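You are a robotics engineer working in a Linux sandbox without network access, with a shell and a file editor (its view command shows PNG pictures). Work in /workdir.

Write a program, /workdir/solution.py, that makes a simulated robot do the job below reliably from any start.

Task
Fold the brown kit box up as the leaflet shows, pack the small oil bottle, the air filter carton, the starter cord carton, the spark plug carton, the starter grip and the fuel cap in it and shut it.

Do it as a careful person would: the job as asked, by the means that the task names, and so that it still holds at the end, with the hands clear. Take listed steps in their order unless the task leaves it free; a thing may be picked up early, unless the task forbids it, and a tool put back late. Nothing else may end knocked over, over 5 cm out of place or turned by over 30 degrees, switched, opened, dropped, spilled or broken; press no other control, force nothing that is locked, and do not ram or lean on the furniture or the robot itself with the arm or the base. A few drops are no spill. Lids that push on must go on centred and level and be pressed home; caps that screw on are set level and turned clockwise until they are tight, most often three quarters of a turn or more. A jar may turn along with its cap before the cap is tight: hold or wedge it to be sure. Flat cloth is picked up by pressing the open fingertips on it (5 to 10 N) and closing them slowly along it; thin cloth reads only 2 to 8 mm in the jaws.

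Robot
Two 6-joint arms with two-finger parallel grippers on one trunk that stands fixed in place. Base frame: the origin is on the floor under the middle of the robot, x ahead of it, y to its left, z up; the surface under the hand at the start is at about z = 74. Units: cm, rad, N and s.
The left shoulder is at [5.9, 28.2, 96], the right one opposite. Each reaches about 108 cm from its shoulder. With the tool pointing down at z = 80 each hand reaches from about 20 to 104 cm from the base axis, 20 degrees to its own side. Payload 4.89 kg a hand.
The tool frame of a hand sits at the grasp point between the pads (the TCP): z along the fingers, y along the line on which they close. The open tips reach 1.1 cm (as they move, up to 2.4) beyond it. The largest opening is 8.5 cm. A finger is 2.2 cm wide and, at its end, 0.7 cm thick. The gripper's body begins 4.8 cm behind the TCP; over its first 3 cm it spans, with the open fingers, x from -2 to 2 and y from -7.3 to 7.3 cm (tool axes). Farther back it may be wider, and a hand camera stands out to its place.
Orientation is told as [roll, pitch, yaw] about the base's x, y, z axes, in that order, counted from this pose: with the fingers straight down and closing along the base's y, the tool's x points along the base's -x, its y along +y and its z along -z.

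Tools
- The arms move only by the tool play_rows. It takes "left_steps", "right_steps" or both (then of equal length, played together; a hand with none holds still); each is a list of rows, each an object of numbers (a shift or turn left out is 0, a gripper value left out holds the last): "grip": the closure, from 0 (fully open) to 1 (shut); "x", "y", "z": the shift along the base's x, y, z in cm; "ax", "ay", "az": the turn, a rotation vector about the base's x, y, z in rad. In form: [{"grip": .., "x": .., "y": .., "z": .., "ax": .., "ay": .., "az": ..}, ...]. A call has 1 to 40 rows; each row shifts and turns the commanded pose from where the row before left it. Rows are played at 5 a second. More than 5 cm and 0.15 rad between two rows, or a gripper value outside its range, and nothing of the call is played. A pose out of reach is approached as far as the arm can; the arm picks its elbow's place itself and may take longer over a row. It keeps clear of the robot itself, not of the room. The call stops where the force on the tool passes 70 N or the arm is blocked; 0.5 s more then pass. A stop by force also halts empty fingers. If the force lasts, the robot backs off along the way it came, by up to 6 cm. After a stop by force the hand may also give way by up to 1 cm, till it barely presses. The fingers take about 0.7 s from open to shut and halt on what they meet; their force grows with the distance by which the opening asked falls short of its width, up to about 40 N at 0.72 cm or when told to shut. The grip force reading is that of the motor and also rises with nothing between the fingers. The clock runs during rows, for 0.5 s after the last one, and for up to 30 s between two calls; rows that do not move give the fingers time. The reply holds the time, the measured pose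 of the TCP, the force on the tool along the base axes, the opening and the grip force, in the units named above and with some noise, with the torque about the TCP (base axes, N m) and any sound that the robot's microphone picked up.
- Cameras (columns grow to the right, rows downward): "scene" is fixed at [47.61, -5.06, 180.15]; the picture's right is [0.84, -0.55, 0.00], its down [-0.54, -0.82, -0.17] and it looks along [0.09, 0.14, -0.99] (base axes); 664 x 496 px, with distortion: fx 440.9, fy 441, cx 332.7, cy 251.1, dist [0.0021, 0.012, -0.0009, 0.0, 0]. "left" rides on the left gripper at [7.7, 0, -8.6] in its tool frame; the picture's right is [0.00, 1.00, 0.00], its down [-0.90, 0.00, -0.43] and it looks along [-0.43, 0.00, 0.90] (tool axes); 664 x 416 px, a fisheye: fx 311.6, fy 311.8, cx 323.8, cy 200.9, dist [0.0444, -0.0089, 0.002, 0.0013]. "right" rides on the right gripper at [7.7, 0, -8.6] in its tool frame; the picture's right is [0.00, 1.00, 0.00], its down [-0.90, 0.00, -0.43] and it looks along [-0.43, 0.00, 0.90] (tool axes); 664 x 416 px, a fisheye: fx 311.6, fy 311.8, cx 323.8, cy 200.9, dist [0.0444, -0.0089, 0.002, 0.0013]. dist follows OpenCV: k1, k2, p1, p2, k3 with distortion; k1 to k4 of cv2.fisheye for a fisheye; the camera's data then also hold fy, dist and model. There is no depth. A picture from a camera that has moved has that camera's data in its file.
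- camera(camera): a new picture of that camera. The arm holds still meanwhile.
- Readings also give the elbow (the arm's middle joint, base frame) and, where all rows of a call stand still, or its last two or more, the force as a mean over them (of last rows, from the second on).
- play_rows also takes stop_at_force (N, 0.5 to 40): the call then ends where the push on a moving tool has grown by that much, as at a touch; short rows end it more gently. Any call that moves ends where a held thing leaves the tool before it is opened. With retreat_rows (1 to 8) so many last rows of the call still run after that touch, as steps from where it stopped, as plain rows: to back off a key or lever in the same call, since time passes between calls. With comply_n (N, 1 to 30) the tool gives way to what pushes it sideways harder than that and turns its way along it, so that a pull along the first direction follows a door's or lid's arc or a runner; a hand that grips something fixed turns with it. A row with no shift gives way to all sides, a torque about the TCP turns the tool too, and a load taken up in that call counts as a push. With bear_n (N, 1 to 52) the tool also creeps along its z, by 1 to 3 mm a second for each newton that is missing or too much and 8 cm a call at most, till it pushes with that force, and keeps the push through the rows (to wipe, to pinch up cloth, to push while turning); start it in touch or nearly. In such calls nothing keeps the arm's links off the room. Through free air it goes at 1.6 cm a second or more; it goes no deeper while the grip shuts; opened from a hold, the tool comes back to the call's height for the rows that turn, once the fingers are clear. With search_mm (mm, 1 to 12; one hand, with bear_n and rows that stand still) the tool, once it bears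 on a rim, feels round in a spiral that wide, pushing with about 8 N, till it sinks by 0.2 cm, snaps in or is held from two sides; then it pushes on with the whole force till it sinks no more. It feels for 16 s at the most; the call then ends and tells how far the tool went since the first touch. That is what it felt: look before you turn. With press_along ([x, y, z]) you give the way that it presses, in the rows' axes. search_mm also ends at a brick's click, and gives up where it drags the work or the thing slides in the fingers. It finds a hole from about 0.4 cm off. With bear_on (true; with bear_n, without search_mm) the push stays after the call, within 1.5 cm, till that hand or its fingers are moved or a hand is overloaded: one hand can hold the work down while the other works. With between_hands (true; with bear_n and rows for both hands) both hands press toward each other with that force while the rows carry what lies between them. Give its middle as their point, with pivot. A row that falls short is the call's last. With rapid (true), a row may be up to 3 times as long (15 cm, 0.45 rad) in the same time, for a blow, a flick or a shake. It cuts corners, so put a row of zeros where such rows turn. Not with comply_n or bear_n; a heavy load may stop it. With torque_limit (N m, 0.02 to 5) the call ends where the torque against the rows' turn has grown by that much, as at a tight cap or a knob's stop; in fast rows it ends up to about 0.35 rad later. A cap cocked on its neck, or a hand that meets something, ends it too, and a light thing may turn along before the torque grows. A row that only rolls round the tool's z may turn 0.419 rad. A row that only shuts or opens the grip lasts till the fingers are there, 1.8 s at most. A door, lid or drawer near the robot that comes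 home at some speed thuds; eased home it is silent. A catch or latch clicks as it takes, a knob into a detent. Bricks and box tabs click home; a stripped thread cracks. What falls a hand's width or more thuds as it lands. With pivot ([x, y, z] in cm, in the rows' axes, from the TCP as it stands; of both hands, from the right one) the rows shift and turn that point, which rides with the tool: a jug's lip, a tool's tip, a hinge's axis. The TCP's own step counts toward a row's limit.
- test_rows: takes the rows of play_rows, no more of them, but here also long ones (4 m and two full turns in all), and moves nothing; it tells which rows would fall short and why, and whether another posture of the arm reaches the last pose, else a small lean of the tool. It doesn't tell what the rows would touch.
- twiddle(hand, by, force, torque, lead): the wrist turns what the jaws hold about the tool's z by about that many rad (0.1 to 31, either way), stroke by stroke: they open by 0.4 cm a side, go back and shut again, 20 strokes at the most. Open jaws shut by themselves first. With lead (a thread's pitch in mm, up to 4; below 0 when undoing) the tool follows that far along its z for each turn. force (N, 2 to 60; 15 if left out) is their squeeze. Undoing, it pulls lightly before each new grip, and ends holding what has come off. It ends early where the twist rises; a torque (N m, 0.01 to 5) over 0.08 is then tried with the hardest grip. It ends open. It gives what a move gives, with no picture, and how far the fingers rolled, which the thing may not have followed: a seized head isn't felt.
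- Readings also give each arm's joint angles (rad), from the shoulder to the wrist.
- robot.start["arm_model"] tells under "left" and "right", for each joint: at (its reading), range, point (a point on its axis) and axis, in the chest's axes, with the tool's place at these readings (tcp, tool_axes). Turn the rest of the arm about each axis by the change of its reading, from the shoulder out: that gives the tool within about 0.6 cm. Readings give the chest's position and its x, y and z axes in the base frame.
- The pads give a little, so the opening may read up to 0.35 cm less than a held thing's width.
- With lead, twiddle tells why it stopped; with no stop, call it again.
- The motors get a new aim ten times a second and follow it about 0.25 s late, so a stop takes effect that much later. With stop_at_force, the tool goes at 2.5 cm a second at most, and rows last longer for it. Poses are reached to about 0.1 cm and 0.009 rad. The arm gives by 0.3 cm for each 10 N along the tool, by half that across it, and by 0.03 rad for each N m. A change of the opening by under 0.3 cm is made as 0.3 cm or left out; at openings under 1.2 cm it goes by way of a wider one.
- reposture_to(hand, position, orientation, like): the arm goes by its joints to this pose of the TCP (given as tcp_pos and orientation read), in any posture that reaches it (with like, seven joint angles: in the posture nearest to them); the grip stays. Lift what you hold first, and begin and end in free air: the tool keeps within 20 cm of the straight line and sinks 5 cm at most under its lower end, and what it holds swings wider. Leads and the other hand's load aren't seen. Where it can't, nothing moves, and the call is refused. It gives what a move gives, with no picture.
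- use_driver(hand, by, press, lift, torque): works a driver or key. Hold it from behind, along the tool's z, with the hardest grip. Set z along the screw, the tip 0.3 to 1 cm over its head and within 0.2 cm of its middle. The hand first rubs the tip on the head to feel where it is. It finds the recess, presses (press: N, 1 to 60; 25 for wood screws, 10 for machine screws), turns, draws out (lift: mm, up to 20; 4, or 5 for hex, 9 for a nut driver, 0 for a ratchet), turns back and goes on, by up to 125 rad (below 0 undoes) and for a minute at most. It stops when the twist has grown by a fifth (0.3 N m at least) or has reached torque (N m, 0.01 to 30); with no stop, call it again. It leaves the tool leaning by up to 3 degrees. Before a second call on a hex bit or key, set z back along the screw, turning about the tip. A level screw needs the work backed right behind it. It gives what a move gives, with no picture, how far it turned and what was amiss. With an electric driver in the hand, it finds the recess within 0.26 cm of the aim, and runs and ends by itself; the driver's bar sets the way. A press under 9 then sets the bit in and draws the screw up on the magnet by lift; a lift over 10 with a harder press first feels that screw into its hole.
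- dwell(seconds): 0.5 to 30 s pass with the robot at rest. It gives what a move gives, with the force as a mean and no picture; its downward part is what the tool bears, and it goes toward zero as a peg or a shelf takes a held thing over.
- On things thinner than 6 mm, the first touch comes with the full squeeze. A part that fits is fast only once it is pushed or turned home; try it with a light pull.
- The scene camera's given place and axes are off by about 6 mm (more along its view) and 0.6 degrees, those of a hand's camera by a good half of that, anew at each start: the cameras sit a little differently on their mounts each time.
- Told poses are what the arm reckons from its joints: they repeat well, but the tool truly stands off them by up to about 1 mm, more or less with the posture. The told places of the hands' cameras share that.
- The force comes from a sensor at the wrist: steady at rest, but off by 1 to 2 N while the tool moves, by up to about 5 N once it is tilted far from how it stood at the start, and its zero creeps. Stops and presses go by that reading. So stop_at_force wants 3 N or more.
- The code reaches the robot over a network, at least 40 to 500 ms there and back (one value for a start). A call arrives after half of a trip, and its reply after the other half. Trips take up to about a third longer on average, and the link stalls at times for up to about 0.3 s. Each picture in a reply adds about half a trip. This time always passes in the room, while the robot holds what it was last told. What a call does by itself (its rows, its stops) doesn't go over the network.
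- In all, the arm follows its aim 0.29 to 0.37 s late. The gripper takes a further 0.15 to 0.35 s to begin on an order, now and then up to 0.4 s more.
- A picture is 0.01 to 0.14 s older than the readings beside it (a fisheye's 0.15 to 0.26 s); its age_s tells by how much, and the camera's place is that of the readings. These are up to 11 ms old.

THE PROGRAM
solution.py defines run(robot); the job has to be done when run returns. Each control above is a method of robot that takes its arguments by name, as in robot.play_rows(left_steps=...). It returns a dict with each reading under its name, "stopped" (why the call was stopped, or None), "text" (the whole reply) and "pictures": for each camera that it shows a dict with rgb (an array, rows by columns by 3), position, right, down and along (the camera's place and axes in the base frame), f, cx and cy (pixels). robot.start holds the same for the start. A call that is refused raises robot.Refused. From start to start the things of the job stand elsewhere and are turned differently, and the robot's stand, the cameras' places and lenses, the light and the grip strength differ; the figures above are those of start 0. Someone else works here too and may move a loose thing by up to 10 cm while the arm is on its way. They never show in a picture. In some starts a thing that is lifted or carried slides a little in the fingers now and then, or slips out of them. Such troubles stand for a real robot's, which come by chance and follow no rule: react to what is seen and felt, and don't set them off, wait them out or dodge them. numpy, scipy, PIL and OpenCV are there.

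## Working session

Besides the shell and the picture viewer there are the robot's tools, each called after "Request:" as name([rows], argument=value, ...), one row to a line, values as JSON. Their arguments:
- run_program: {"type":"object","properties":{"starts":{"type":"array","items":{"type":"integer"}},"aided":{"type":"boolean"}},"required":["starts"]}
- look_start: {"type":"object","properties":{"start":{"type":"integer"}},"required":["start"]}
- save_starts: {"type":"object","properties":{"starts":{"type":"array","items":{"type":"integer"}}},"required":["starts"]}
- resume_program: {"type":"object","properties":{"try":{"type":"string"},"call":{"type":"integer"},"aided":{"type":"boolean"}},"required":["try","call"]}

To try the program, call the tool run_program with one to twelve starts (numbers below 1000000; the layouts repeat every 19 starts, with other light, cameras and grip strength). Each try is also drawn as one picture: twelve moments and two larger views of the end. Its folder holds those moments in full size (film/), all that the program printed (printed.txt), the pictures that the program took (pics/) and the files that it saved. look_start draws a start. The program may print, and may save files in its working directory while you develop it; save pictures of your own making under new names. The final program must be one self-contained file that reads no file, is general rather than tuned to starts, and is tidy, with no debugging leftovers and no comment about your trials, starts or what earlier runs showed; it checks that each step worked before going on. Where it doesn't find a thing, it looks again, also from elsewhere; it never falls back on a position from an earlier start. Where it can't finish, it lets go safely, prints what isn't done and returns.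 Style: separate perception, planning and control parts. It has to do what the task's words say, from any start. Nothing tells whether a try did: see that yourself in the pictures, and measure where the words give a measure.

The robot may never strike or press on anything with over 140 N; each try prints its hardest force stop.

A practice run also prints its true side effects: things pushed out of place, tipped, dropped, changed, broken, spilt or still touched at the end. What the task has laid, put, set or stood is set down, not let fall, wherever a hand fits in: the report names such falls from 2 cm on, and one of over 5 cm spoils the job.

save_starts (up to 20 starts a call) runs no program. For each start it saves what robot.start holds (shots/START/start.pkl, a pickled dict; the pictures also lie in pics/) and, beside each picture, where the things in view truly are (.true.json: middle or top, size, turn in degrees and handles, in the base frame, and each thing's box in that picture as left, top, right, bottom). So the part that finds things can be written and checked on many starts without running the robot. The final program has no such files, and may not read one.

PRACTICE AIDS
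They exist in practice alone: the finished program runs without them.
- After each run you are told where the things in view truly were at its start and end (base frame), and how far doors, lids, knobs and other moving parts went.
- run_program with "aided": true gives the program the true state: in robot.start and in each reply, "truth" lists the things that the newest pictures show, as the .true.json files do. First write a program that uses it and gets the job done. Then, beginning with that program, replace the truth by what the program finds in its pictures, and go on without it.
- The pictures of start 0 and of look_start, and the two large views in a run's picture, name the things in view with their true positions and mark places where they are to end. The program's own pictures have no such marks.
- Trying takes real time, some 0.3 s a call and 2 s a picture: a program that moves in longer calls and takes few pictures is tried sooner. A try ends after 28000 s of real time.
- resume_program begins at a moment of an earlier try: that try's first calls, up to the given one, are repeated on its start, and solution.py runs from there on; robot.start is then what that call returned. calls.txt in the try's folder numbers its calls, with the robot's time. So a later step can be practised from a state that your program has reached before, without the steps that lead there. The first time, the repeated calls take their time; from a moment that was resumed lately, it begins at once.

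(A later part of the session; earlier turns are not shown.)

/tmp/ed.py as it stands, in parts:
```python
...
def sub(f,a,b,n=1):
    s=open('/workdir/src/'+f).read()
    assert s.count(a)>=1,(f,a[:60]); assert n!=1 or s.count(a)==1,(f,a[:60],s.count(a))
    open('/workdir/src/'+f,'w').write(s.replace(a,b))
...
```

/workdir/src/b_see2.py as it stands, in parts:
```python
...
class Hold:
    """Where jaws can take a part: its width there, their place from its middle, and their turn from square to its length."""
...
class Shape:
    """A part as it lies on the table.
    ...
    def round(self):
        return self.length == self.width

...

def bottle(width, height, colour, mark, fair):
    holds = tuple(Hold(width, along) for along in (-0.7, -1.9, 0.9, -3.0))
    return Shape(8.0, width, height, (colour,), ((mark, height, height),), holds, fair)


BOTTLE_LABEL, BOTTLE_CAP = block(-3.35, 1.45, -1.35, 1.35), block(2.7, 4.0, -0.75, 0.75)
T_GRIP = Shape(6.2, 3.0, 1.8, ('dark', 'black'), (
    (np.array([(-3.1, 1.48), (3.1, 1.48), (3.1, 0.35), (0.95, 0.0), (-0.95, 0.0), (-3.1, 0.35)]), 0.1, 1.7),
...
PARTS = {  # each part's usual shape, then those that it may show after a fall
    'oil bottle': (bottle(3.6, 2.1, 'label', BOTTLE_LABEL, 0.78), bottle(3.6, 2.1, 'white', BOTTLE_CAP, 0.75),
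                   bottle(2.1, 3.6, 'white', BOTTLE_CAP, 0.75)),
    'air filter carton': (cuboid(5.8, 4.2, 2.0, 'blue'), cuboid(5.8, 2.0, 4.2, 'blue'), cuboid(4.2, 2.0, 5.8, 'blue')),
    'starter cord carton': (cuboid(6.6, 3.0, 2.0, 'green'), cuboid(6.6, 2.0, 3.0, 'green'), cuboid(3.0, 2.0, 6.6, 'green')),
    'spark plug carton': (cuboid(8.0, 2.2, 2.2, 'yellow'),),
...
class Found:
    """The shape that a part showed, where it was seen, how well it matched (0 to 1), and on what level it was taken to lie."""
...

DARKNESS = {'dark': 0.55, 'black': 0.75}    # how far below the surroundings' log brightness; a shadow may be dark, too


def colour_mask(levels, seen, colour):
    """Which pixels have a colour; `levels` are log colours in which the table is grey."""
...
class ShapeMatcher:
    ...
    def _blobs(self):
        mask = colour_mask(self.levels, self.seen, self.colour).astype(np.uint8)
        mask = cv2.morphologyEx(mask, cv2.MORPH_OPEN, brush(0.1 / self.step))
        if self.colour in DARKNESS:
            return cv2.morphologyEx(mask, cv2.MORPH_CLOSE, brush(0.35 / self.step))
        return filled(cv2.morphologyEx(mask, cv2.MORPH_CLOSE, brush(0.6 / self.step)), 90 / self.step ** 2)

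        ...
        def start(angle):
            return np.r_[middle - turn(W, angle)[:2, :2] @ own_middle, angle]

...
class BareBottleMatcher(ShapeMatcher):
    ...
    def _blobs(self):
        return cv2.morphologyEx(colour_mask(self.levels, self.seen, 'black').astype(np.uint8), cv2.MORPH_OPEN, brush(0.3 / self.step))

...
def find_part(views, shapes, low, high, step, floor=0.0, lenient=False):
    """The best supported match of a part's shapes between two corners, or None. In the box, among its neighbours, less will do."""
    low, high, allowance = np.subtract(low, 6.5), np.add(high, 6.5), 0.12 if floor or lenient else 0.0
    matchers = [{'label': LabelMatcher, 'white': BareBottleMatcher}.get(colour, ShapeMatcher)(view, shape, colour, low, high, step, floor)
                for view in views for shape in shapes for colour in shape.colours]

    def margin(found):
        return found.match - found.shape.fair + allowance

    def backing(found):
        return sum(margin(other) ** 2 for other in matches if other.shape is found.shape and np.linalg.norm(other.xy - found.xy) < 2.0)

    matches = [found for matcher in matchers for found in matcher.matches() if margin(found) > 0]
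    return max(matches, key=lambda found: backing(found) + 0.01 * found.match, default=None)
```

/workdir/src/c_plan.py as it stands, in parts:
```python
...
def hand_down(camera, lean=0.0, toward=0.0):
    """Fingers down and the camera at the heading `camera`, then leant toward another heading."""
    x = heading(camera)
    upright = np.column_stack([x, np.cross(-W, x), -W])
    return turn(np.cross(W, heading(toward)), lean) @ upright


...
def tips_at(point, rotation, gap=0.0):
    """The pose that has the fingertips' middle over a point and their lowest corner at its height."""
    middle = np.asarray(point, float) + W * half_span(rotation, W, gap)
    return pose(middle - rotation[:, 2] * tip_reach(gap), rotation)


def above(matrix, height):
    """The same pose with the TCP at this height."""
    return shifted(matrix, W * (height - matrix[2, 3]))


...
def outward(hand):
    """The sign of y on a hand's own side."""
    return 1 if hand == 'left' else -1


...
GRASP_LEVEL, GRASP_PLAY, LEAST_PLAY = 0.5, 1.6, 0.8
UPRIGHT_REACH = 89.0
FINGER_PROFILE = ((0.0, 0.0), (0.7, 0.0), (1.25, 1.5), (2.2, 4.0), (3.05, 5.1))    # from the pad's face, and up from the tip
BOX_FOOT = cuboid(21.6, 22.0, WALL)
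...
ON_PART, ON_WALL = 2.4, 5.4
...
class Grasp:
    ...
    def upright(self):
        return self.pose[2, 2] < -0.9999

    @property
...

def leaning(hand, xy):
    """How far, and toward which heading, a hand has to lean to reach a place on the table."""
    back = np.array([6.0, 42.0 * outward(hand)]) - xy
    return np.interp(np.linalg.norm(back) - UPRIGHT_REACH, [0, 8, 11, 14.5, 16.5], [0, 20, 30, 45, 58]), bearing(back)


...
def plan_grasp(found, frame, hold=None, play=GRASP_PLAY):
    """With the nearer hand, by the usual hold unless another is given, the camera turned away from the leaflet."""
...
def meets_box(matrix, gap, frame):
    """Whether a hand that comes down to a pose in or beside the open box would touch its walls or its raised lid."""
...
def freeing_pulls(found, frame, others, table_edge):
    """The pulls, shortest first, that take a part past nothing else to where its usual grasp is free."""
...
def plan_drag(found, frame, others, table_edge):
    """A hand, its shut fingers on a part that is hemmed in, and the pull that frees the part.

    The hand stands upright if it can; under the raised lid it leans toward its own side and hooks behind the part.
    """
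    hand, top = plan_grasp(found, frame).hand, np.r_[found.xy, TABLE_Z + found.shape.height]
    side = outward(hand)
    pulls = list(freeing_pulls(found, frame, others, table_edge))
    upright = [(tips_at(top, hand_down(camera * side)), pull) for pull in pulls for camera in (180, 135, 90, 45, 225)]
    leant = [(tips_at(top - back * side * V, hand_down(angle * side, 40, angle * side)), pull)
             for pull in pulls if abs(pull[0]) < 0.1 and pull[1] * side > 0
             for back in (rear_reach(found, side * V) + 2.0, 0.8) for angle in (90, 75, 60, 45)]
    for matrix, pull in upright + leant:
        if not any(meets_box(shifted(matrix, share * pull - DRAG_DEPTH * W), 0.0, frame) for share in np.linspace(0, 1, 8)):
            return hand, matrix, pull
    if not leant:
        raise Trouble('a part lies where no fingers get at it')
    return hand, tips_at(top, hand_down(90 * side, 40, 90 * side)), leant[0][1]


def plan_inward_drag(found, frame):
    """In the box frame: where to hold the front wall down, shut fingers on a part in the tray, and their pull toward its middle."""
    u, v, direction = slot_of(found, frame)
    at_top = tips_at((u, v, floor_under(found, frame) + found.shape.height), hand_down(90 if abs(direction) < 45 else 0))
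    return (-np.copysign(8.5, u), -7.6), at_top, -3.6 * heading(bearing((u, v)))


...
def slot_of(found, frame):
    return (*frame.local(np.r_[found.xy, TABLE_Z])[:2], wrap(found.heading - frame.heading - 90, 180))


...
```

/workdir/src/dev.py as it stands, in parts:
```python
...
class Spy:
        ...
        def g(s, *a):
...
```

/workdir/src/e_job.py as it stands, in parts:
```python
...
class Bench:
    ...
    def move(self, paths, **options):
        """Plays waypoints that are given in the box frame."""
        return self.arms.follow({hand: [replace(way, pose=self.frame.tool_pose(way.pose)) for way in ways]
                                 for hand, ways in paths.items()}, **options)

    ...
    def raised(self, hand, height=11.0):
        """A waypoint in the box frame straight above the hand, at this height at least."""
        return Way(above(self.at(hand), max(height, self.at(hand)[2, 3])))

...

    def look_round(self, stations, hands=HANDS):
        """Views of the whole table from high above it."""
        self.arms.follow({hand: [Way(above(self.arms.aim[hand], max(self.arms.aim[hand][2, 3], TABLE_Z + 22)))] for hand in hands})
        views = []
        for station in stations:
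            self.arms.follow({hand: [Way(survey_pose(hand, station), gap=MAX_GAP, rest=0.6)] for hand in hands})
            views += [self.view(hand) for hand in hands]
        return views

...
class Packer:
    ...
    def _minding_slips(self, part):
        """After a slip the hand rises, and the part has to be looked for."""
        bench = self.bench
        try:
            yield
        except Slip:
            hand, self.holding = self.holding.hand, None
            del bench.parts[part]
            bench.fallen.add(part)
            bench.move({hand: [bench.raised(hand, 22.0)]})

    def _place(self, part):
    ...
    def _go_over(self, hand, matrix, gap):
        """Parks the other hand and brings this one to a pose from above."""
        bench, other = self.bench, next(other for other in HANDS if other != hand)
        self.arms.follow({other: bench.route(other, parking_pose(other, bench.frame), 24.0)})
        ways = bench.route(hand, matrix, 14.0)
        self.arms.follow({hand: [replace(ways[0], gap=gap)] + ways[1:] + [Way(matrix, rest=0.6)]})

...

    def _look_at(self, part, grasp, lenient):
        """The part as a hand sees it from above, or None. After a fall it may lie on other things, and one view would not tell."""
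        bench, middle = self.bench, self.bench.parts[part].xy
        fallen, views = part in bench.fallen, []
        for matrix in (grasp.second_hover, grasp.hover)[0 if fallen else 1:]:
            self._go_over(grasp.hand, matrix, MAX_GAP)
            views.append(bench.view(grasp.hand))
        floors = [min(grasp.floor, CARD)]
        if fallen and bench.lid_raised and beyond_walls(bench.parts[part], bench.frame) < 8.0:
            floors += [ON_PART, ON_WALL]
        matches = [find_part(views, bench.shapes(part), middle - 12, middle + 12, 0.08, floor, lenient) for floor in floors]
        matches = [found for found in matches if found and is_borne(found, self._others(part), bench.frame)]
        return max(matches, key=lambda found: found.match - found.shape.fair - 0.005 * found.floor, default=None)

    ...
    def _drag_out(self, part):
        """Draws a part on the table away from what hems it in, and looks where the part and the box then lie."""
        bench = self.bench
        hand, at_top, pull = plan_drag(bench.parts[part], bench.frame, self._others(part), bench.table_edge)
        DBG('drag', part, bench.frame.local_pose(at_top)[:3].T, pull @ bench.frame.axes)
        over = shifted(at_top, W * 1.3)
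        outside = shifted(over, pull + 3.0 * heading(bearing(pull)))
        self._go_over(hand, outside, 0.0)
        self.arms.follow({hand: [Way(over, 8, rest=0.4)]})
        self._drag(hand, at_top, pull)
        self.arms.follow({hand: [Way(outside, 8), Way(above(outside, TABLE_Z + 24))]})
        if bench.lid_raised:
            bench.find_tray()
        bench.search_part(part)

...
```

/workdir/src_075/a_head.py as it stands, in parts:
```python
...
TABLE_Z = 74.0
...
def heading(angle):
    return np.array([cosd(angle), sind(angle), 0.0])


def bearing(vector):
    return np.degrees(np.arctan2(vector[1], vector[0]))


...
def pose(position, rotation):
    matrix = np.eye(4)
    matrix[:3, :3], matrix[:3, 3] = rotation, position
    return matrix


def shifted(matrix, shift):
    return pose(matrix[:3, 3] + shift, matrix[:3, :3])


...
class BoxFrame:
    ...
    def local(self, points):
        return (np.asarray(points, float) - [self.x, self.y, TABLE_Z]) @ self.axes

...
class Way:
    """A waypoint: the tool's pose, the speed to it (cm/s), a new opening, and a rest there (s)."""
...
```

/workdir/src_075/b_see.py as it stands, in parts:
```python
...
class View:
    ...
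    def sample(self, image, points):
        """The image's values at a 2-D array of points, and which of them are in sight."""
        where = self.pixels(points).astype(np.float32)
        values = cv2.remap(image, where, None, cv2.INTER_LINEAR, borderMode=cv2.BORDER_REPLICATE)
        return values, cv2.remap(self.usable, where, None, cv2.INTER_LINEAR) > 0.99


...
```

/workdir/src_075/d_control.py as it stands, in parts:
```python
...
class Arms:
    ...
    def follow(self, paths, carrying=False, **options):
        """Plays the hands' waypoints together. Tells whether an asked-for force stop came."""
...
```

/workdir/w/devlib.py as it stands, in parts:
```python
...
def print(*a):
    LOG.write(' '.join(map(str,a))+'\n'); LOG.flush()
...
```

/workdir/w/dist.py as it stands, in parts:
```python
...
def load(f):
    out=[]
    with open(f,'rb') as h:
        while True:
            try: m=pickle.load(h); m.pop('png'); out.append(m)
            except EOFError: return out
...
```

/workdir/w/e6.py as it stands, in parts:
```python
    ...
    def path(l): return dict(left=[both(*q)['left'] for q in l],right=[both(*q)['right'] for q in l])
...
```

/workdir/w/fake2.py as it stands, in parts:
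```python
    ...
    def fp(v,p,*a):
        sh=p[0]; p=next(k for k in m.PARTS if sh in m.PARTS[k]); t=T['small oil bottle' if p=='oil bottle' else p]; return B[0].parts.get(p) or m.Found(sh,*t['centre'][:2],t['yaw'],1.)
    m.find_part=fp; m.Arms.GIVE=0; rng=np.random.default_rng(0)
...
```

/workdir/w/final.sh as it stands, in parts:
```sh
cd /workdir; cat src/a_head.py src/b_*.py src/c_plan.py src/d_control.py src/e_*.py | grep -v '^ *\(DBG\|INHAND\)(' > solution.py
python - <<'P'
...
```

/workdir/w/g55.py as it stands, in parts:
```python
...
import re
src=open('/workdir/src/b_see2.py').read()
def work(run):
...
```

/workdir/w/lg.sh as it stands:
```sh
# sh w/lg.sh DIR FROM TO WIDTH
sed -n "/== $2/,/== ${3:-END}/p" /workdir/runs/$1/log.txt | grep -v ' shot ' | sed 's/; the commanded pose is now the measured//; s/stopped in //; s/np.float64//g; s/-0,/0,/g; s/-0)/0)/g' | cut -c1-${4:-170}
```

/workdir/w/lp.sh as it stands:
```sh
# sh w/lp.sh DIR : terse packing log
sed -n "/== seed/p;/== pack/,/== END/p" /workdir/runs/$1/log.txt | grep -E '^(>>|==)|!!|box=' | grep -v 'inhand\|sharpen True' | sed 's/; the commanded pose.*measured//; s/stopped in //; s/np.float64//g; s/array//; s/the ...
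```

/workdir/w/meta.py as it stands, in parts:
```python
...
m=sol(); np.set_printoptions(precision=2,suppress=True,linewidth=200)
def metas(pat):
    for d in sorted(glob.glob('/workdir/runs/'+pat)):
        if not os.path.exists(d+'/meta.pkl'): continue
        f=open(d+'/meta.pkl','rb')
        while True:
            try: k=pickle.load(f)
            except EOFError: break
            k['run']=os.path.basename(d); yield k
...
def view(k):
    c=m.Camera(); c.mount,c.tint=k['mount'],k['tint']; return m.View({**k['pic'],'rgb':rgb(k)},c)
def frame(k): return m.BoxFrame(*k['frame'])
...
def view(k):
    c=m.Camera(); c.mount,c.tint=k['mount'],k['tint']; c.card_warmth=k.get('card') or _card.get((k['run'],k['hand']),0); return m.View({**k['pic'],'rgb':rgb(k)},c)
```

View /workdir/w/r.png

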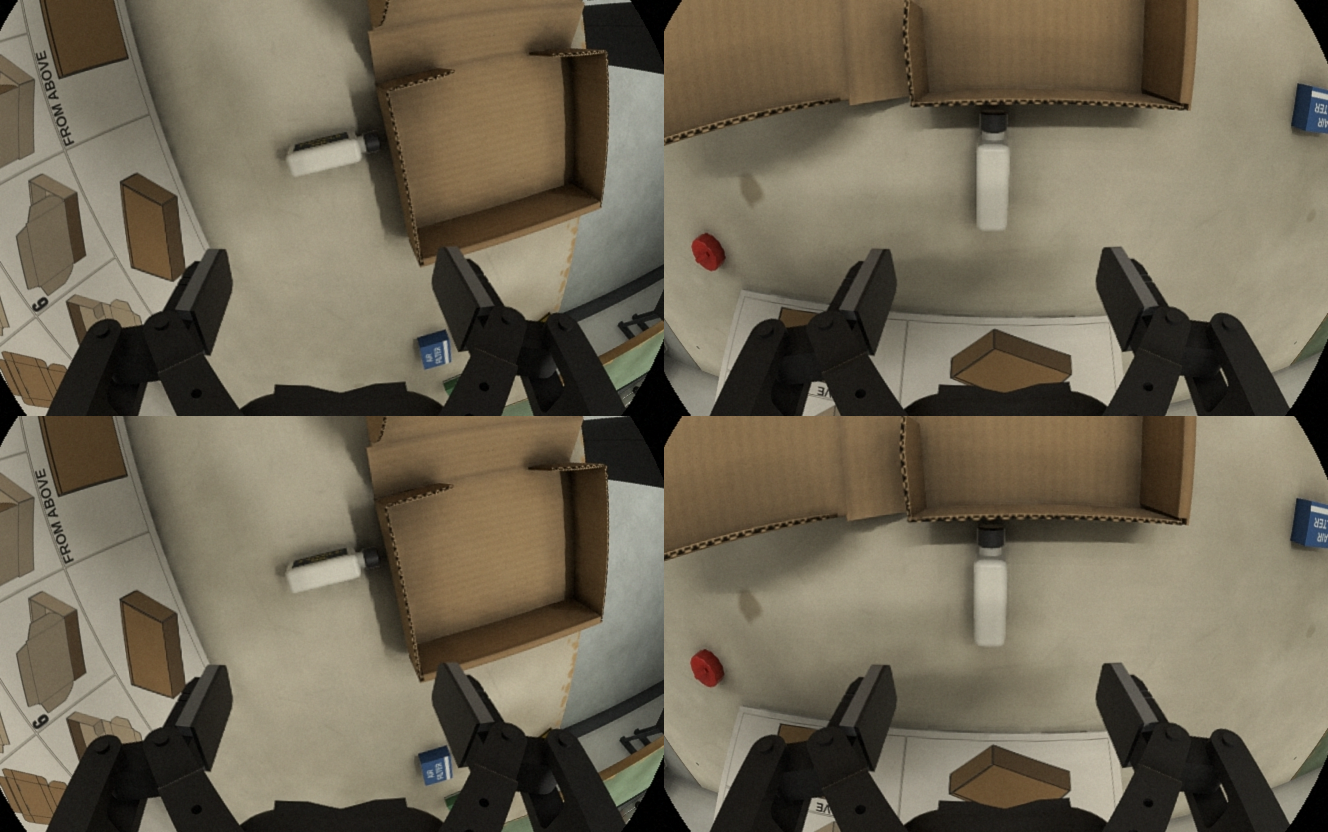

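```bash
cd /workdir && cat > w/t1.py <<'E'
import sys; sys.path.insert(0,'/workdir/w')
from meta import *
import collections
res=collections.defaultdict(list)
ks=[]
for pat in ('05[6-9]_*','06*','07*'):
    for k in metas(pat):
        t=k['truth'].get('small oil bottle')
        if not t or t['tilt']<70 or not any(b in k['by'] for b in ('_look_at','_sight')): continue
        if np.linalg.norm(k['tool'][:2,3]-t['centre'][:2])>4: continue
        ks.append(k)
print(len(ks))
for k in ks:
    t=k['truth']['small oil bottle']; v=view(k); c=np.array(t['centre'][:2]); f=frame(k); loc=f.local(t['centre'])
    floor=0.3 if abs(loc[0])<10.6 and abs(loc[1])<8 else 0
    o=f"{k['run']} {k['n']} {loc} {t['tilt']} "
    for d in (0.75,1.0,1.2,1.4):
        m.DARKNESS['black']=d
        r=m.find_part([v],m.PARTS['oil bottle'][1:],c-12,c+12,0.08,floor,True)
        o+=' | '+('NONE' if r is None else '#%d %.1f %.2f'%(m.PARTS['oil bottle'].index(r.shape),np.linalg.norm(r.xy-c),r.match))
    print(o)
E
python w/t1.py 2>&1 | tail -70
```

```text
56
062_start70 187 [-39.67  39.     1.  ] 180  | #1 0.5 0.99 | NONE | NONE | NONE
062_start70 202 [-4.91  2.91  1.3 ] 180  | #1 0.8 0.91 | NONE | NONE | NONE
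070_start75 131 [-6.37  6.38  2.1 ] 90  | #2 0.2 0.86 | #2 0.2 0.85 | #2 0.2 0.85 | #2 0.2 0.86
070_start75 144 [-4.27  4.14  2.1 ] 90  | #2 0.1 0.99 | #2 0.1 0.99 | NONE | NONE
073_start75 141 [-16.02  10.06   1.8 ] 90  | #2 0.2 1.00 | #2 0.2 1.00 | NONE | NONE
073_start75 144 [-16.02  10.06   1.8 ] 90  | #2 0.1 1.00 | #2 0.2 1.00 | NONE | NONE
073_start75 427 [-4.6   2.91  2.1 ] 90  | #2 0.1 0.94 | #2 0.1 0.94 | #2 0.1 0.94 | NONE
073_start75 430 [-4.6   2.91  2.1 ] 90  | #2 0.2 0.93 | #2 0.1 0.94 | #2 0.2 0.93 | NONE
076_start87 183 [-20.48   4.22   1.  ] 180  | #1 0.0 1.00 | NONE | NONE | NONE
076_start87 186 [-20.48   4.22   1.  ] 180  | #1 0.1 1.00 | #1 0.1 1.00 | NONE | NONE
076_start87 189 [-20.48   4.22   1.  ] 180  | #1 0.1 1.00 | NONE | NONE | NONE
076_start87 192 [-20.48   4.22   1.  ] 180  | #1 0.1 1.00 | #1 0.1 1.00 | NONE | NONE
076_start87 207 [-4.56  3.03  1.3 ] 180  | #1 0.2 0.95 | #1 0.2 0.95 | NONE | NONE
076_start87 210 [-4.56  3.03  1.3 ] 180  | #1 0.2 0.96 | #1 0.2 0.97 | #2 0.5 0.67 | NONE
076_start88 166 [-2.02  3.67  1.3 ] 180  | NONE | NONE | NONE | NONE
076_start88 169 [-2.02  3.67  1.3 ] 180  | NONE | NONE | NONE | NONE
076_start88 182 [-2.02  3.67  1.3 ] 180  | NONE | NONE | NONE | NONE
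076_start88 185 [-2.02  3.67  1.3 ] 180  | #1 0.4 0.99 | NONE | NONE | NONE
076_start88 198 [-0.71  0.42  1.3 ] 180  | NONE | NONE | NONE | NONE
076_start88 201 [-0.71  0.42  1.3 ] 180  | #1 0.5 1.00 | NONE | NONE | NONE
076_start88 204 [-0.71  0.42  1.3 ] 180  | NONE | NONE | NONE | NONE
076_start88 207 [-0.71  0.42  1.3 ] 180  | #1 0.6 1.00 | NONE | NONE | NONE
076_start88 222 [-4.98  2.97  1.3 ] 180  | NONE | NONE | NONE | NONE
076_start88 225 [-4.98  2.97  1.3 ] 180  | #1 0.7 0.94 | NONE | NONE | NONE
076_start89 154 [-17.3    9.16   1.  ] 180  | #1 0.3 1.00 | NONE | NONE | NONE
076_start89 157 [-17.3    9.16   1.  ] 180  | #1 0.1 0.96 | #1 0.5 0.93 | NONE | NONE
076_start89 160 [-17.3    9.16   1.  ] 180  | #1 0.3 1.00 | NONE | NONE | NONE
076_start89 163 [-17.3    9.16   1.  ] 180  | #1 0.1 0.97 | #1 0.3 0.96 | NONE | NONE
076_start89 178 [-4.95  2.97  1.3 ] 180  | NONE | NONE | NONE | NONE
076_start89 181 [-4.95  2.97  1.3 ] 180  | #1 0.7 0.85 | NONE | NONE | NONE
076_start89 272 [-4.87  2.95  1.3 ] 180  | #2 10.3 0.64 | NONE | NONE | NONE
076_start89 275 [-4.87  2.95  1.3 ] 180  | NONE | NONE | NONE | NONE
076_start89 472 [-4.97  3.09  1.3 ] 180  | NONE | NONE | NONE | NONE
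076_start89 475 [-4.97  3.09  1.3 ] 180  | #1 0.7 0.87 | NONE | NONE | NONE
076_start90 153 [-15.68   3.58   1.8 ] 90  | NONE | #2 0.5 1.00 | #2 0.5 1.00 | #2 0.5 1.00
076_start90 156 [-15.68   3.58   1.8 ] 90  | NONE | #2 0.4 0.98 | NONE | NONE
076_start90 169 [-15.68   3.58   1.8 ] 90  | NONE | #2 0.5 0.99 | #2 0.5 0.99 | NONE
076_start90 172 [-15.68   3.58   1.8 ] 90  | NONE | #2 0.4 0.99 | #2 0.3 0.97 | NONE
076_start90 185 [-15.68   3.58   1.8 ] 90  | NONE | #2 0.5 0.99 | #1 1.1 0.68 | NONE
076_start90 188 [-15.68   3.58   1.8 ] 90  | NONE | #2 0.5 0.98 | NONE | NONE
076_start90 201 [-15.68   3.58   1.8 ] 90  | NONE | #2 0.5 0.99 | #2 0.5 0.99 | NONE
076_start90 204 [-15.68   3.58   1.8 ] 90  | #2 0.6 0.99 | #2 0.5 0.99 | NONE | NONE
076_start90 217 [-15.68   3.58   1.8 ] 90  | NONE | #2 0.5 0.99 | #2 0.5 0.99 | #2 0.5 0.99
076_start90 220 [-15.68   3.58   1.8 ] 90  | NONE | #2 0.5 0.99 | NONE | NONE
076_start90 233 [-15.68   3.58   1.8 ] 90  | NONE | #2 0.3 1.00 | #2 0.5 1.00 | #2 0.4 1.00
076_start90 236 [-15.68   3.58   1.8 ] 90  | NONE | #2 0.6 0.98 | NONE | NONE
076_start90 249 [-15.68   3.58   1.8 ] 90  | NONE | #2 0.4 0.99 | #2 0.5 0.99 | NONE
076_start90 252 [-15.68   3.58   1.8 ] 90  | NONE | #2 0.6 0.99 | NONE | NONE
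076_start90 265 [-15.68   3.58   1.8 ] 90  | NONE | #2 0.5 0.99 | #2 0.2 0.99 | #2 0.5 0.99
076_start90 268 [-15.68   3.58   1.8 ] 90  | NONE | #2 0.4 0.99 | NONE | NONE
076_start93 330 [-13.84   5.79   4.  ] 90  | NONE | NONE | NONE | NONE
076_start93 333 [-13.84   5.79   4.  ] 90  | NONE | NONE | NONE | NONE
076_start95 181 [-14.61   1.09   1.8 ] 90  | #2 0.2 1.00 | NONE | NONE | NONE
076_start95 184 [-14.61   1.09   1.8 ] 90  | #2 0.1 0.99 | NONE | NONE | NONE
076_start95 187 [-14.61   1.09   1.8 ] 90  | #2 0.3 1.00 | NONE | NONE | NONE
076_start95 190 [-14.61   1.09   1.8 ] 90  | #2 0.1 0.99 | NONE | NONE | NONE
```

```bash
cd /workdir && python - <<'E'
import sys; sys.path.insert(0,'/workdir/w')
from ed import *
sub('b_see2.py',"""def bottle(width, height, colour, mark, fair):
    holds = tuple(Hold(width, along) for along in (-0.7, -1.9, 0.9, -3.0))
    return Shape(8.0, width, height, (colour,), ((mark, height, height),), holds, fair)
""","""def bottle(width, height, mark, fair, *colours):
    holds = tuple(Hold(width, along) for along in (-0.7, -1.9, 0.9, -3.0))
    return Shape(8.0, width, height, colours, ((mark, height, height),), holds, fair)
""")
sub('b_see2.py',"""    'oil bottle': (bottle(3.6, 2.1, 'label', BOTTLE_LABEL, 0.78), bottle(3.6, 2.1, 'white', BOTTLE_CAP, 0.75),
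                   bottle(2.1, 3.6, 'white', BOTTLE_CAP, 0.75)),""","""    'oil bottle': (bottle(3.6, 2.1, BOTTLE_LABEL, 0.78, 'label'), *BARE_BOTTLES),""")
sub('b_see2.py',"""T_GRIP = Shape(""","""BARE_BOTTLES = (bottle(3.6, 2.1, BOTTLE_CAP, 0.75, *DARKNESS), bottle(2.1, 3.6, BOTTLE_CAP, 0.75, *DARKNESS))
T_GRIP = Shape(""")
sub('b_see2.py',"""DARKNESS = {'dark': 0.55, 'black': 0.75}    # how far below the surroundings' log brightness; a shadow may be dark, too


""","")
sub('b_see2.py',"""BOTTLE_LABEL, BOTTLE_CAP =""","""DARKNESS = {'dark': 0.55, 'black': 0.75, 'jet': 1.0}    # how far below the surroundings' log brightness; a shadow may be dark, too
BOTTLE_LABEL, BOTTLE_CAP =""")
sub('b_see2.py',"colour_mask(self.levels, self.seen, 'black').astype","colour_mask(self.levels, self.seen, self.colour).astype")
sub('b_see2.py',"""    matchers = [{'label': LabelMatcher, 'white': BareBottleMatcher}.get(colour, ShapeMatcher)(view, shape, colour, low, high, step, floor)
                for view in views for shape in shapes for colour in shape.colours]
""","""    kinds = [BareBottleMatcher if shape in BARE_BOTTLES else LabelMatcher if 'label' in shape.colours else ShapeMatcher for shape in shapes]
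    matchers = [kind(view, shape, colour, low, high, step, floor)
                for view in views for kind, shape in zip(kinds, shapes) for colour in shape.colours]
""")
E
cat > w/t1.py <<'E'
import sys; sys.path.insert(0,'/workdir/w')
from meta import *
import collections, itertools
from multiprocessing import Pool
groups=[]
for pat in ('06[0-9]_*','07*'):
    cur=[]
    for k in metas(pat):
        t=k['truth'].get('small oil bottle')
        if not t or not k['frame'] or k['step']!='pack': continue
        if '_look_at' in k['by'] and np.linalg.norm(k['tool'][:2,3]-t['centre'][:2])<4: groups.append(('look',[k]))
        elif 'look_round' in k['by']:
            if cur and (cur[-1]['run']!=k['run'] or k['n']-cur[-1]['n']>3 or len(cur)==6): cur=[]
            cur.append(k)
            if len(cur)==6: groups.append(('round',list(cur)))
import random; random.seed(1)
L=[g for g in groups if g[0]=='look']; R=[g for g in groups if g[0]=='round']
print(len(L),len(R))
groups=[g for g in L if g[1][0]['truth']['small oil bottle']['tilt']>70]+random.sample([g for g in L if g[1][0]['truth']['small oil bottle']['tilt']<=70],60)+random.sample(R,min(len(R),60))
def ev(i):
    kind,ks=groups[i]; k=ks[-1]; t=k['truth']['small oil bottle']; c=np.array(t['centre'][:2]); f=frame(k); loc=f.local(t['centre']); vs=[view(k) for k in ks]
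    floor=0.3 if abs(loc[0])<10.6 and abs(loc[1])<8 else 0
    out=[]
    for cols in (('black',),('black','jet'),('dark','black','jet')):
        for s in m.BARE_BOTTLES: object.__setattr__(s,'colours',cols)
        r=m.find_part(vs,m.PARTS['oil bottle'],c-12,c+12,0.08,floor,False) if kind=='look' else m.find_part(vs,m.PARTS['oil bottle'],(k['edge'],-62),(k['edge']+65,62),0.16)
        want=0 if t['tilt']<45 else 1 if t['tilt']>135 else 2
        out.append('none' if r is None else 'far' if np.linalg.norm(r.xy-c)>2.0 else 'ok' if m.PARTS['oil bottle'].index(r.shape)==want else 'shape')
    return kind,k['run'],k['n'],loc,t['tilt'],out
with Pool(8) as p: rs=p.map(ev,range(len(groups)))
for kind in ('look','round'):
    for j in range(3): print(kind,j,collections.Counter(r[5][j] for r in rs if r[0]==kind))
for r in rs:
    if len(set(r[5]))>1 and not (r[5][0]=='none' and r[5][2]=='ok'): print(r)
E
nproc; time OMP_NUM_THREADS=1 python w/t1.py 2>&1 | tail -40
```

```text
2
Still running in the background as job /tmp/bash_jobs.1000/a63803cd80bf (pid 17766).
```

```bash
cd /workdir && cat > w/t2.py <<'E'
import sys; sys.path.insert(0,'/workdir/w')
from meta import *
k=[k for k in metas('076_start88') if 416<k['n']<460][-1]
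print(k['n'],k['frame'],k['edge'])
f=frame(k)
def F(name,p,i=0):
    t=k['truth'][name]; return m.Found(m.PARTS[p][i],t['centre'][0],t['centre'][1],t['yaw'])
g=F('starter grip','starter grip'); cap=F('fuel cap','fuel cap')
print(g.xy,g.heading,cap.xy,f.side)
P=list(m.freeing_pulls(g,f,[cap],k['edge'])); print(len(P),[ (p@f.axes)[:2].round(1).tolist() for p in P[:10]])
hand=m.plan_grasp(g,f).hand; top=np.r_[g.xy,74+1.8]
for cam in (180,135,90,45,25,225):
    print(cam,m.meets_box(m.shifted(m.tips_at(top,m.hand_down(cam*m.outward(hand))),-0.9*m.W),0,f))
E
python w/t2.py; sh w/lg.sh 076_start88 pack END 170 | sed -n '/SLIP starter grip/,/RESULT starter grip/p' | tail -22
```

```text
457 (np.float64(53.21269673287255), np.float64(6.401352075564835), np.float64(-89.67454409399686)) 39.486171071870366
[ 70.7 -16. ] -110.0 [ 72.1 -25.6] 1.0
35 [[-4.0, 0.0], [-3.5, -2.0], [-2.0, -3.5], [-2.0, 3.5], [-3.5, 2.0], [-6.0, 0.0], [-5.2, -3.0], [-3.0, -5.2], [-5.2, 3.0], [-8.0, 0.0]]
180 True
135 True
90 True
45 False
25 False
225 True
#435  970s R(-17.3,22.4,12.9) F(1,0,0) g8.5/0 
>> find starter grip#0 -0.2,-0.2,0/0.88@0.0 (array([-17.36,  22.4 ,   0.9 ]), 68, 0)
#437  971s L(-2.2,-35.5,24.0) F(1,0,0) g8.5/0 
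#438  975s R(-17.2,22.6,18.9) F(0,1,-2) g8.5/0 
#440  977s L(-2.2,-35.5,24.0) F(0,0,0) g8.5/0 
#441  981s R(-17.0,22.6,12.9) F(1,1,-1) g8.5/0 
>> find starter grip#0 -0.2,-0.2,0/0.89@0.0 (array([-17.36,  22.4 ,   0.9 ]), 68, 0)
>> grasps 2 (Hold(width=1.3, along=-2.4, across=0.85, twist=0.0), 2.9000000000000004)
#443  984s R(-18.9,20.8,5.2) F(0,1,-1) g3.0/0 
#444  985s R(-18.8,20.7,2.9) F(0,0,-1) g3.0/0 
#445  988s R(-18.8,20.7,2.9) F(0,0,-1) g1.6/33 
#446  991s R(-18.9,20.7,12.8) F(2,0,-1) g2.1/0 
#447  992s L(-2.2,-35.5,24.0) F(0,0,0) g8.5/0 
#448  996s R(-17.1,22.6,18.8) F(0,1,-1) g8.5/0 
#450  997s L(-2.2,-35.5,24.0) F(0,0,0) g8.5/0 
#451  1001s R(-17.1,22.6,12.9) F(-1,0,0) g8.5/0 
>> find starter grip#0 -0.2,-0.1,0/0.89@0.0 (array([-17.36,  22.5 ,   0.9 ]), 70, 0)
#453  1004s L(-2.2,-35.5,24.0) F(0,0,0) g8.5/0 
#454  1007s R(-17.2,22.6,23.9) F(1,1,-1) g8.5/0 
#455  1010s L(0.0,-8.9,28.0) F(1,-1,0) g8.5/0 R(0.0,19.6,28.0) F(1,0,-1) g8.5/0 
>> sharpen True err(0.0,0.2,0.3) [0.93]
== RESULT starter grip FAILED a part lies where no fingers get at it 99 s [-17.38  22.5    0.9 ] 0
```

```bash
cd /workdir && python - <<'E'
import pickle,glob
d=pickle.load(open(sorted(glob.glob('shots/*/start.pkl'))[0],'rb'))
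for h in ('left','right'):
    a=d['arm_model'][h]
    print(h,[(j['at'],j['range']) for j in (a['joints'] if 'joints' in a else a)] if not isinstance(a,list) else a)
E
cat /tmp/bash_jobs.1000/a63803cd80bf/stdout
```

```text
2Traceback (most recent call last):
  File "<stdin>", line 5, in <module>
TypeError: string indices must be integers, not 'str'
```

```bash
cd /workdir && python - <<'E'
import pickle,glob
d=pickle.load(open(sorted(glob.glob('shots/*/start.pkl'))[0],'rb'))
a=d['arm_model']['right']
for k,v in a.items(): print(k,v)
E
```

```text
at [0.18605, 0.19478, 0.0, 1.78408, 1.97693, 1.5694, 0.18588]
range [[-2.96706, 2.96706], [-1.65806, 1.95477], [0.0, 0.0], [0.03491, 2.86234], [-1.15192, 4.76475], [-2.96706, 2.96706], [-3.05433, 3.05433]]
point [[6.0, -42.0, 0.0], [3.45, -28.44, 0.0], [3.45, -28.44, 0.0], [13.95, -39.79, 41.7], [49.32, -33.13, 26.14], [46.97, -20.65, 26.14], [56.77, -18.79, 16.12]]
axis [[0.0, 0.0, 1.0], [-0.185, 0.9827, 0.0], [0.0, 0.0, 0.0], [-0.185, 0.9827, 0.0], [0.185, -0.9827, 0.0], [-0.9827, -0.185, 0.0019], [-0.0022, 0.001, -1.0]]
slides [False, False, False, False, False, False, False]
tcp [56.74, -18.78, 1.92]
tool_axes [[-1.0, -0.0002, 0.0022], [-0.0002, 1.0, 0.001], [-0.0022, 0.001, -1.0]]
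```

```bash
cd /workdir && python - <<'E'
import sys; sys.path.insert(0,'/workdir/w')
from ed import *
sub('c_plan.py',"for camera in (180, 135, 90, 45, 225)]","for camera in (180, 135, 90, 45, 25, 225)]")
sub('c_plan.py',"""    u, v, direction = slot_of(found, frame)
    at_top = tips_at(""","""    u, v, direction = slot_of(found, frame)
    if found.floor < ON_WALL:
        u, v = np.clip(u, -9.1, 9.1), np.clip(v, -6.1, 6.5)
    at_top = tips_at(""")
sub('c_plan.py',"UPRIGHT_REACH = 89.0\n","UPRIGHT_REACH, HIGH_REACH = 89.0, 86.0\n")
sub('c_plan.py',"""def leaning(hand, xy):
    \"\"\"How far, and toward which heading, a hand has to lean to reach a place on the table.\"\"\"
    back = np.array([6.0, 42.0 * outward(hand)]) - xy
    return""","""def to_shoulder(hand, xy):
    return np.array([6.0, 42.0 * outward(hand)]) - xy


def is_upright(matrix):
    return matrix[2, 2] < -0.9999


def risen(hand, matrix, height):
    \"\"\"A pose at this height over the table at least, drawn back as far as a stretched arm needs to get there.\"\"\"
    back = to_shoulder(hand, matrix[:2, 3])
    excess = max(0.0, np.linalg.norm(back) - HIGH_REACH)
    return shifted(above(matrix, max(matrix[2, 3], TABLE_Z + height)), excess * heading(bearing(back)))


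def leaning(hand, xy):
    \"\"\"How far, and toward which heading, a hand has to lean to reach a place on the table.\"\"\"
    back = to_shoulder(hand, xy)
    return""")
sub('c_plan.py',"        return self.pose[2, 2] < -0.9999\n","        return is_upright(self.pose)\n")
sub('e_job.py',"""        outside = shifted(over, pull + 3.0 * heading(bearing(pull)))
        self._go_over(hand, outside, 0.0)
""","""        outside = shifted(over, pull if is_upright(at_top) else pull + 3.0 * heading(bearing(pull)))
        self._go_over(hand, over if is_upright(at_top) else outside, 0.0)
""")
sub('e_job.py',"[Way(outside, 8), Way(above(outside, TABLE_Z + 24))]","[Way(outside, 8), Way(risen(hand, outside, 24.0))]")
sub('e_job.py',"            bench.move({hand: [bench.raised(hand, 22.0)]})\n","            self.arms.follow({hand: [Way(risen(hand, self.arms.aim[hand], 22.0))]})\n")
sub('e_job.py',"[Way(above(self.arms.aim[hand], max(self.arms.aim[hand][2, 3], TABLE_Z + 22)))]","[Way(risen(hand, self.arms.aim[hand], 22.0))]")
E
cat /tmp/bash_jobs.1000/a63803cd80bf/stdout
```

```text
2
```

```bash
cd /workdir && sh w/lp.sh 076_start87 150 | sed -n '/SLIP starter grip/,/RESULT starter grip/p' | grep -v 'NONE\|@5.4' | head -40; echo ----; sh w/lp.sh 076_start98 150 | sed -n '/SLIP starter grip/,/RESULT starter grip/p' | grep -v 'NONE\|@5.4' | head -40
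```

```text
== SLIP starter grip call 437 [ 2.01 -1.48 3.4 ] -77 0
>> find starter grip#0 -0.4,2.1,-1/0.81@0.3 (([ 1.99, -1.49, 3.4 ]), -77, 0)
>> find starter grip#0 0.6,-0.1,-2/0.88@0.3 (([ 1.99, -1.49, 3.4 ]), -77, 0)
>> find starter grip#0 -0.1,0.0,-3/0.79@2.4 (([ 1.99, -1.49, 3.4 ]), -77, 0)
>> find starter grip#0 0.5,0.1,-1/0.89@0.3 (([ 1.99, -1.49, 3.4 ]), -77, 0)
>> find starter grip#0 -0.1,0.1,-2/0.82@2.4 (([ 1.99, -1.49, 3.4 ]), -77, 0)
>> find starter grip#0 0.5,0.1,-1/0.90@0.3 (([ 1.99, -1.49, 3.4 ]), -77, 0)
>> find starter grip#0 -0.2,0.1,-1/0.82@2.4 (([ 1.99, -1.49, 3.4 ]), -77, 0)
>> grasps 2 (Hold(3.0, 0.0, 0.0, 0.0), 4.6)
>> find starter grip#0 -0.1,-0.6,0/0.77@0.3 (([ 5.97, -3.14, 1.2 ]), 86, 0)
>> find starter grip#0 0.2,-0.1,0/0.79@0.3 (([ 5.97, -3.14, 1.2 ]), 86, 0)
>> find starter grip#1 5.8,7.0,-83/0.80@2.4 (([ 5.97, -3.14, 1.2 ]), 86, 0)
>> find starter grip#0 -0.0,-0.3,0/0.81@0.3 (([ 5.97, -3.14, 1.2 ]), 86, 0)
>> find starter grip#0 -0.3,0.2,0/0.74@2.4 (([ 5.97, -3.14, 1.2 ]), 86, 0)
>> find starter grip#0 0.0,-0.1,1/0.79@0.3 (([ 5.97, -3.14, 1.2 ]), 86, 0)
>> find starter grip#1 5.9,7.0,-84/0.78@2.4 (([ 5.97, -3.14, 1.2 ]), 86, 0)
>> find starter grip#0 -0.0,-0.3,0/0.80@0.3 (([ 5.97, -3.14, 1.2 ]), 86, 0)
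>> find starter grip#0 -0.3,0.3,3/0.73@2.4 (([ 5.97, -3.14, 1.2 ]), 86, 0)
>> find starter grip#0 0.1,-0.1,1/0.78@0.3 (([ 5.97, -3.14, 1.2 ]), 86, 0)
>> find starter grip#1 6.0,7.0,-81/0.78@2.4 (([ 5.97, -3.14, 1.2 ]), 86, 0)
>> find starter grip#0 -0.0,-0.3,0/0.81@0.3 (([ 5.97, -3.14, 1.2 ]), 86, 0)
>> find starter grip#0 -0.3,0.2,0/0.73@2.4 (([ 5.97, -3.14, 1.2 ]), 86, 0)
>> find starter grip#0 0.0,-0.1,1/0.79@0.3 (([ 5.97, -3.14, 1.2 ]), 86, 0)
>> find starter grip#1 5.9,6.9,-85/0.78@2.4 (([ 5.97, -3.14, 1.2 ]), 86, 0)
>> find starter grip#0 -0.0,-0.3,0/0.80@0.3 (([ 5.97, -3.14, 1.2 ]), 86, 0)
>> find starter grip#0 -0.3,0.2,0/0.73@2.4 (([ 5.97, -3.14, 1.2 ]), 86, 0)
>> find starter grip#0 0.1,-0.1,0/0.79@0.3 (([ 5.97, -3.14, 1.2 ]), 86, 0)
>> find starter grip#0 -0.5,0.0,3/0.76@2.4 (([ 5.97, -3.14, 1.2 ]), 86, 0)
>> find starter grip#0 -0.0,-0.3,0/0.80@0.3 (([ 5.97, -3.14, 1.2 ]), 86, 0)
>> find starter grip#0 -0.3,0.2,1/0.73@2.4 (([ 5.97, -3.14, 1.2 ]), 86, 0)
>> grasps 1 (Hold(1.3, 2.4, 0.85, 0.0), 2.1)
>> find starter grip#0 -0.0,-0.0,1/0.79@0.3 (([ 6.07, -3.04, 1.2 ]), 84, 0)
>> find starter grip#1 5.8,7.0,-83/0.79@2.4 (([ 6.07, -3.04, 1.2 ]), 84, 0)
>> find starter grip#0 -0.0,-0.2,0/0.79@0.3 (([ 6.07, -3.04, 1.2 ]), 84, 0)
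>> find starter grip#0 -0.3,0.3,1/0.73@2.4 (([ 6.07, -3.04, 1.2 ]), 84, 0)
>> find starter grip#0 -0.0,-0.0,2/0.79@0.3 (([ 6.07, -3.04, 1.2 ]), 84, 0)
>> find starter grip#0 -0.4,0.0,1/0.74@2.4 (([ 6.07, -3.04, 1.2 ]), 84, 0)
>> find starter grip#0 -0.1,-0.3,0/0.80@0.3 (([ 6.07, -3.04, 1.2 ]), 84, 0)
>> find starter grip#0 -0.3,0.3,0/0.73@2.4 (([ 6.07, -3.04, 1.2 ]), 84, 0)
>> find starter grip#0 0.0,-0.1,2/0.79@0.3 (([ 6.07, -3.04, 1.2 ]), 84, 0)
----
== SLIP starter grip call 322 [ 5.39 -2.36 2.8 ] 87 91
>> find starter grip#1 -0.4,0.3,4/0.68@0.3 (([ 5.42, -2.34, 2.8 ]), 87, 91)
>> find starter grip#1 0.3,-0.2,2/0.82@0.3 (([ 5.42, -2.34, 2.8 ]), 87, 91)
>> find starter grip#1 -0.3,-0.2,2/0.72@2.4 (([ 5.42, -2.34, 2.8 ]), 87, 91)
>> hold 0.9 [-3.4 0. 15.8]
#337 751s R(5.1,-2.1,6.8) F(0,-1,1) g0.0/23 !! row 7 (right hand): touch; the commanded box=(58.5, 0.4, 74.1, 177.0, 0)
>> find starter grip#1 -0.0,-0.5,2/0.66@0.3 (([ 4.77, -1.95, 2.8 ]), -85, 90)
>> find starter grip#1 0.4,-0.3,2/0.83@0.3 (([ 4.77, -1.95, 2.8 ]), -85, 90)
>> find starter grip#1 -0.3,-0.6,-1/0.72@2.4 (([ 4.77, -1.95, 2.8 ]), -85, 90)
>> hold 0.9 [-2.7 0.4 13.6]
#353 791s R(4.4,-1.7,6.8) F(-0,-1,1) g0.0/23 !! row 7 (right hand): touch; the commanded 
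>> find starter grip#1 0.0,-0.5,1/0.67@0.3 (([ 4.32, -1.68, 2.8 ]), -83, 90)
>> find starter grip#1 0.2,-0.2,1/0.84@0.3 (([ 4.32, -1.68, 2.8 ]), -83, 90)
>> find starter grip#1 -0.4,-0.0,1/0.72@2.4 (([ 4.32, -1.68, 2.8 ]), -83, 90)
>> hold 0.9 [-3.3 0. 14.4]
#369 832s R(4.1,-1.6,6.8) F(-0,-1,2) g0.0/23 !! row 8 (right hand): touch; the commanded 
>> find starter grip#1 0.1,-0.5,-1/0.67@0.3 (([ 3.81, -1.21, 2.8 ]), -80, 90)
>> find starter grip#1 0.3,-0.3,2/0.84@0.3 (([ 3.81, -1.21, 2.8 ]), -80, 90)
>> find starter grip#1 -0.4,-0.1,0/0.72@2.4 (([ 3.81, -1.21, 2.8 ]), -80, 90)
>> hold 0.9 [-3.2 0.2 14. ]
#385 872s R(3.6,-1.0,6.9) F(-0,-1,1) g0.0/16 !! row 7 (right hand): touch; the commanded 
>> find starter grip#1 0.1,-0.1,0/0.68@0.3 (([ 3.4 , -0.95, 2.8 ]), -77, 90)
>> find starter grip#1 0.4,-0.3,3/0.83@0.3 (([ 3.4 , -0.95, 2.8 ]), -77, 90)
>> find starter grip#1 -0.0,0.3,2/0.74@2.4 (([ 3.4 , -0.95, 2.8 ]), -77, 90)
>> find starter grip#1 0.3,-0.2,2/0.82@0.3 (([ 3.4 , -0.95, 2.8 ]), -77, 90)
>> find starter grip#1 0.0,0.4,1/0.75@2.4 (([ 3.4 , -0.95, 2.8 ]), -77, 90)
>> grasps 0 []
>> hold 0.9 [-3.1 0.9 15.4]
#407 925s R(3.1,-0.8,6.8) F(-0,-1,1) g0.0/23 !! row 7 (right hand): touch; the commanded box=(58.6, 0.4, 74.1, 177.0, 0)
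>> find starter grip#1 0.1,-0.1,-3/0.79@0.3 (([ 2.58, -0.49, 2.8 ]), -72, 87)
>> find starter grip#1 -0.3,-0.2,-4/0.68@2.4 (([ 2.58, -0.49, 2.8 ]), -72, 87)
>> find starter grip#1 0.0,-0.5,-2/0.85@0.3 (([ 2.58, -0.49, 2.8 ]), -72, 87)
>> find starter grip#1 -0.2,0.6,-5/0.71@2.4 (([ 2.58, -0.49, 2.8 ]), -72, 87)
>> grasps 0 []
>> hold 0.9 [-2.9 0.8 14. ]
#426 977s R(2.6,-0.1,6.9) F(0,-1,1) g0.0/18 !! row 7 (right hand): touch; the commanded 
>> find starter grip#1 0.1,-0.3,-3/0.81@0.3 (([ 2.19, -0.61, 1.8 ]), -70, 90)
>> find starter grip#1 -0.2,-0.7,-7/0.71@2.4 (([ 2.19, -0.61, 1.8 ]), -70, 90)
>> find starter grip#1 0.1,-0.2,-1/0.79@0.3 (([ 2.19, -0.61, 1.8 ]), -70, 90)
>> find starter grip#1 -0.1,0.6,-2/0.68@2.4 (([ 2.19, -0.61, 1.8 ]), -70, 90)
```

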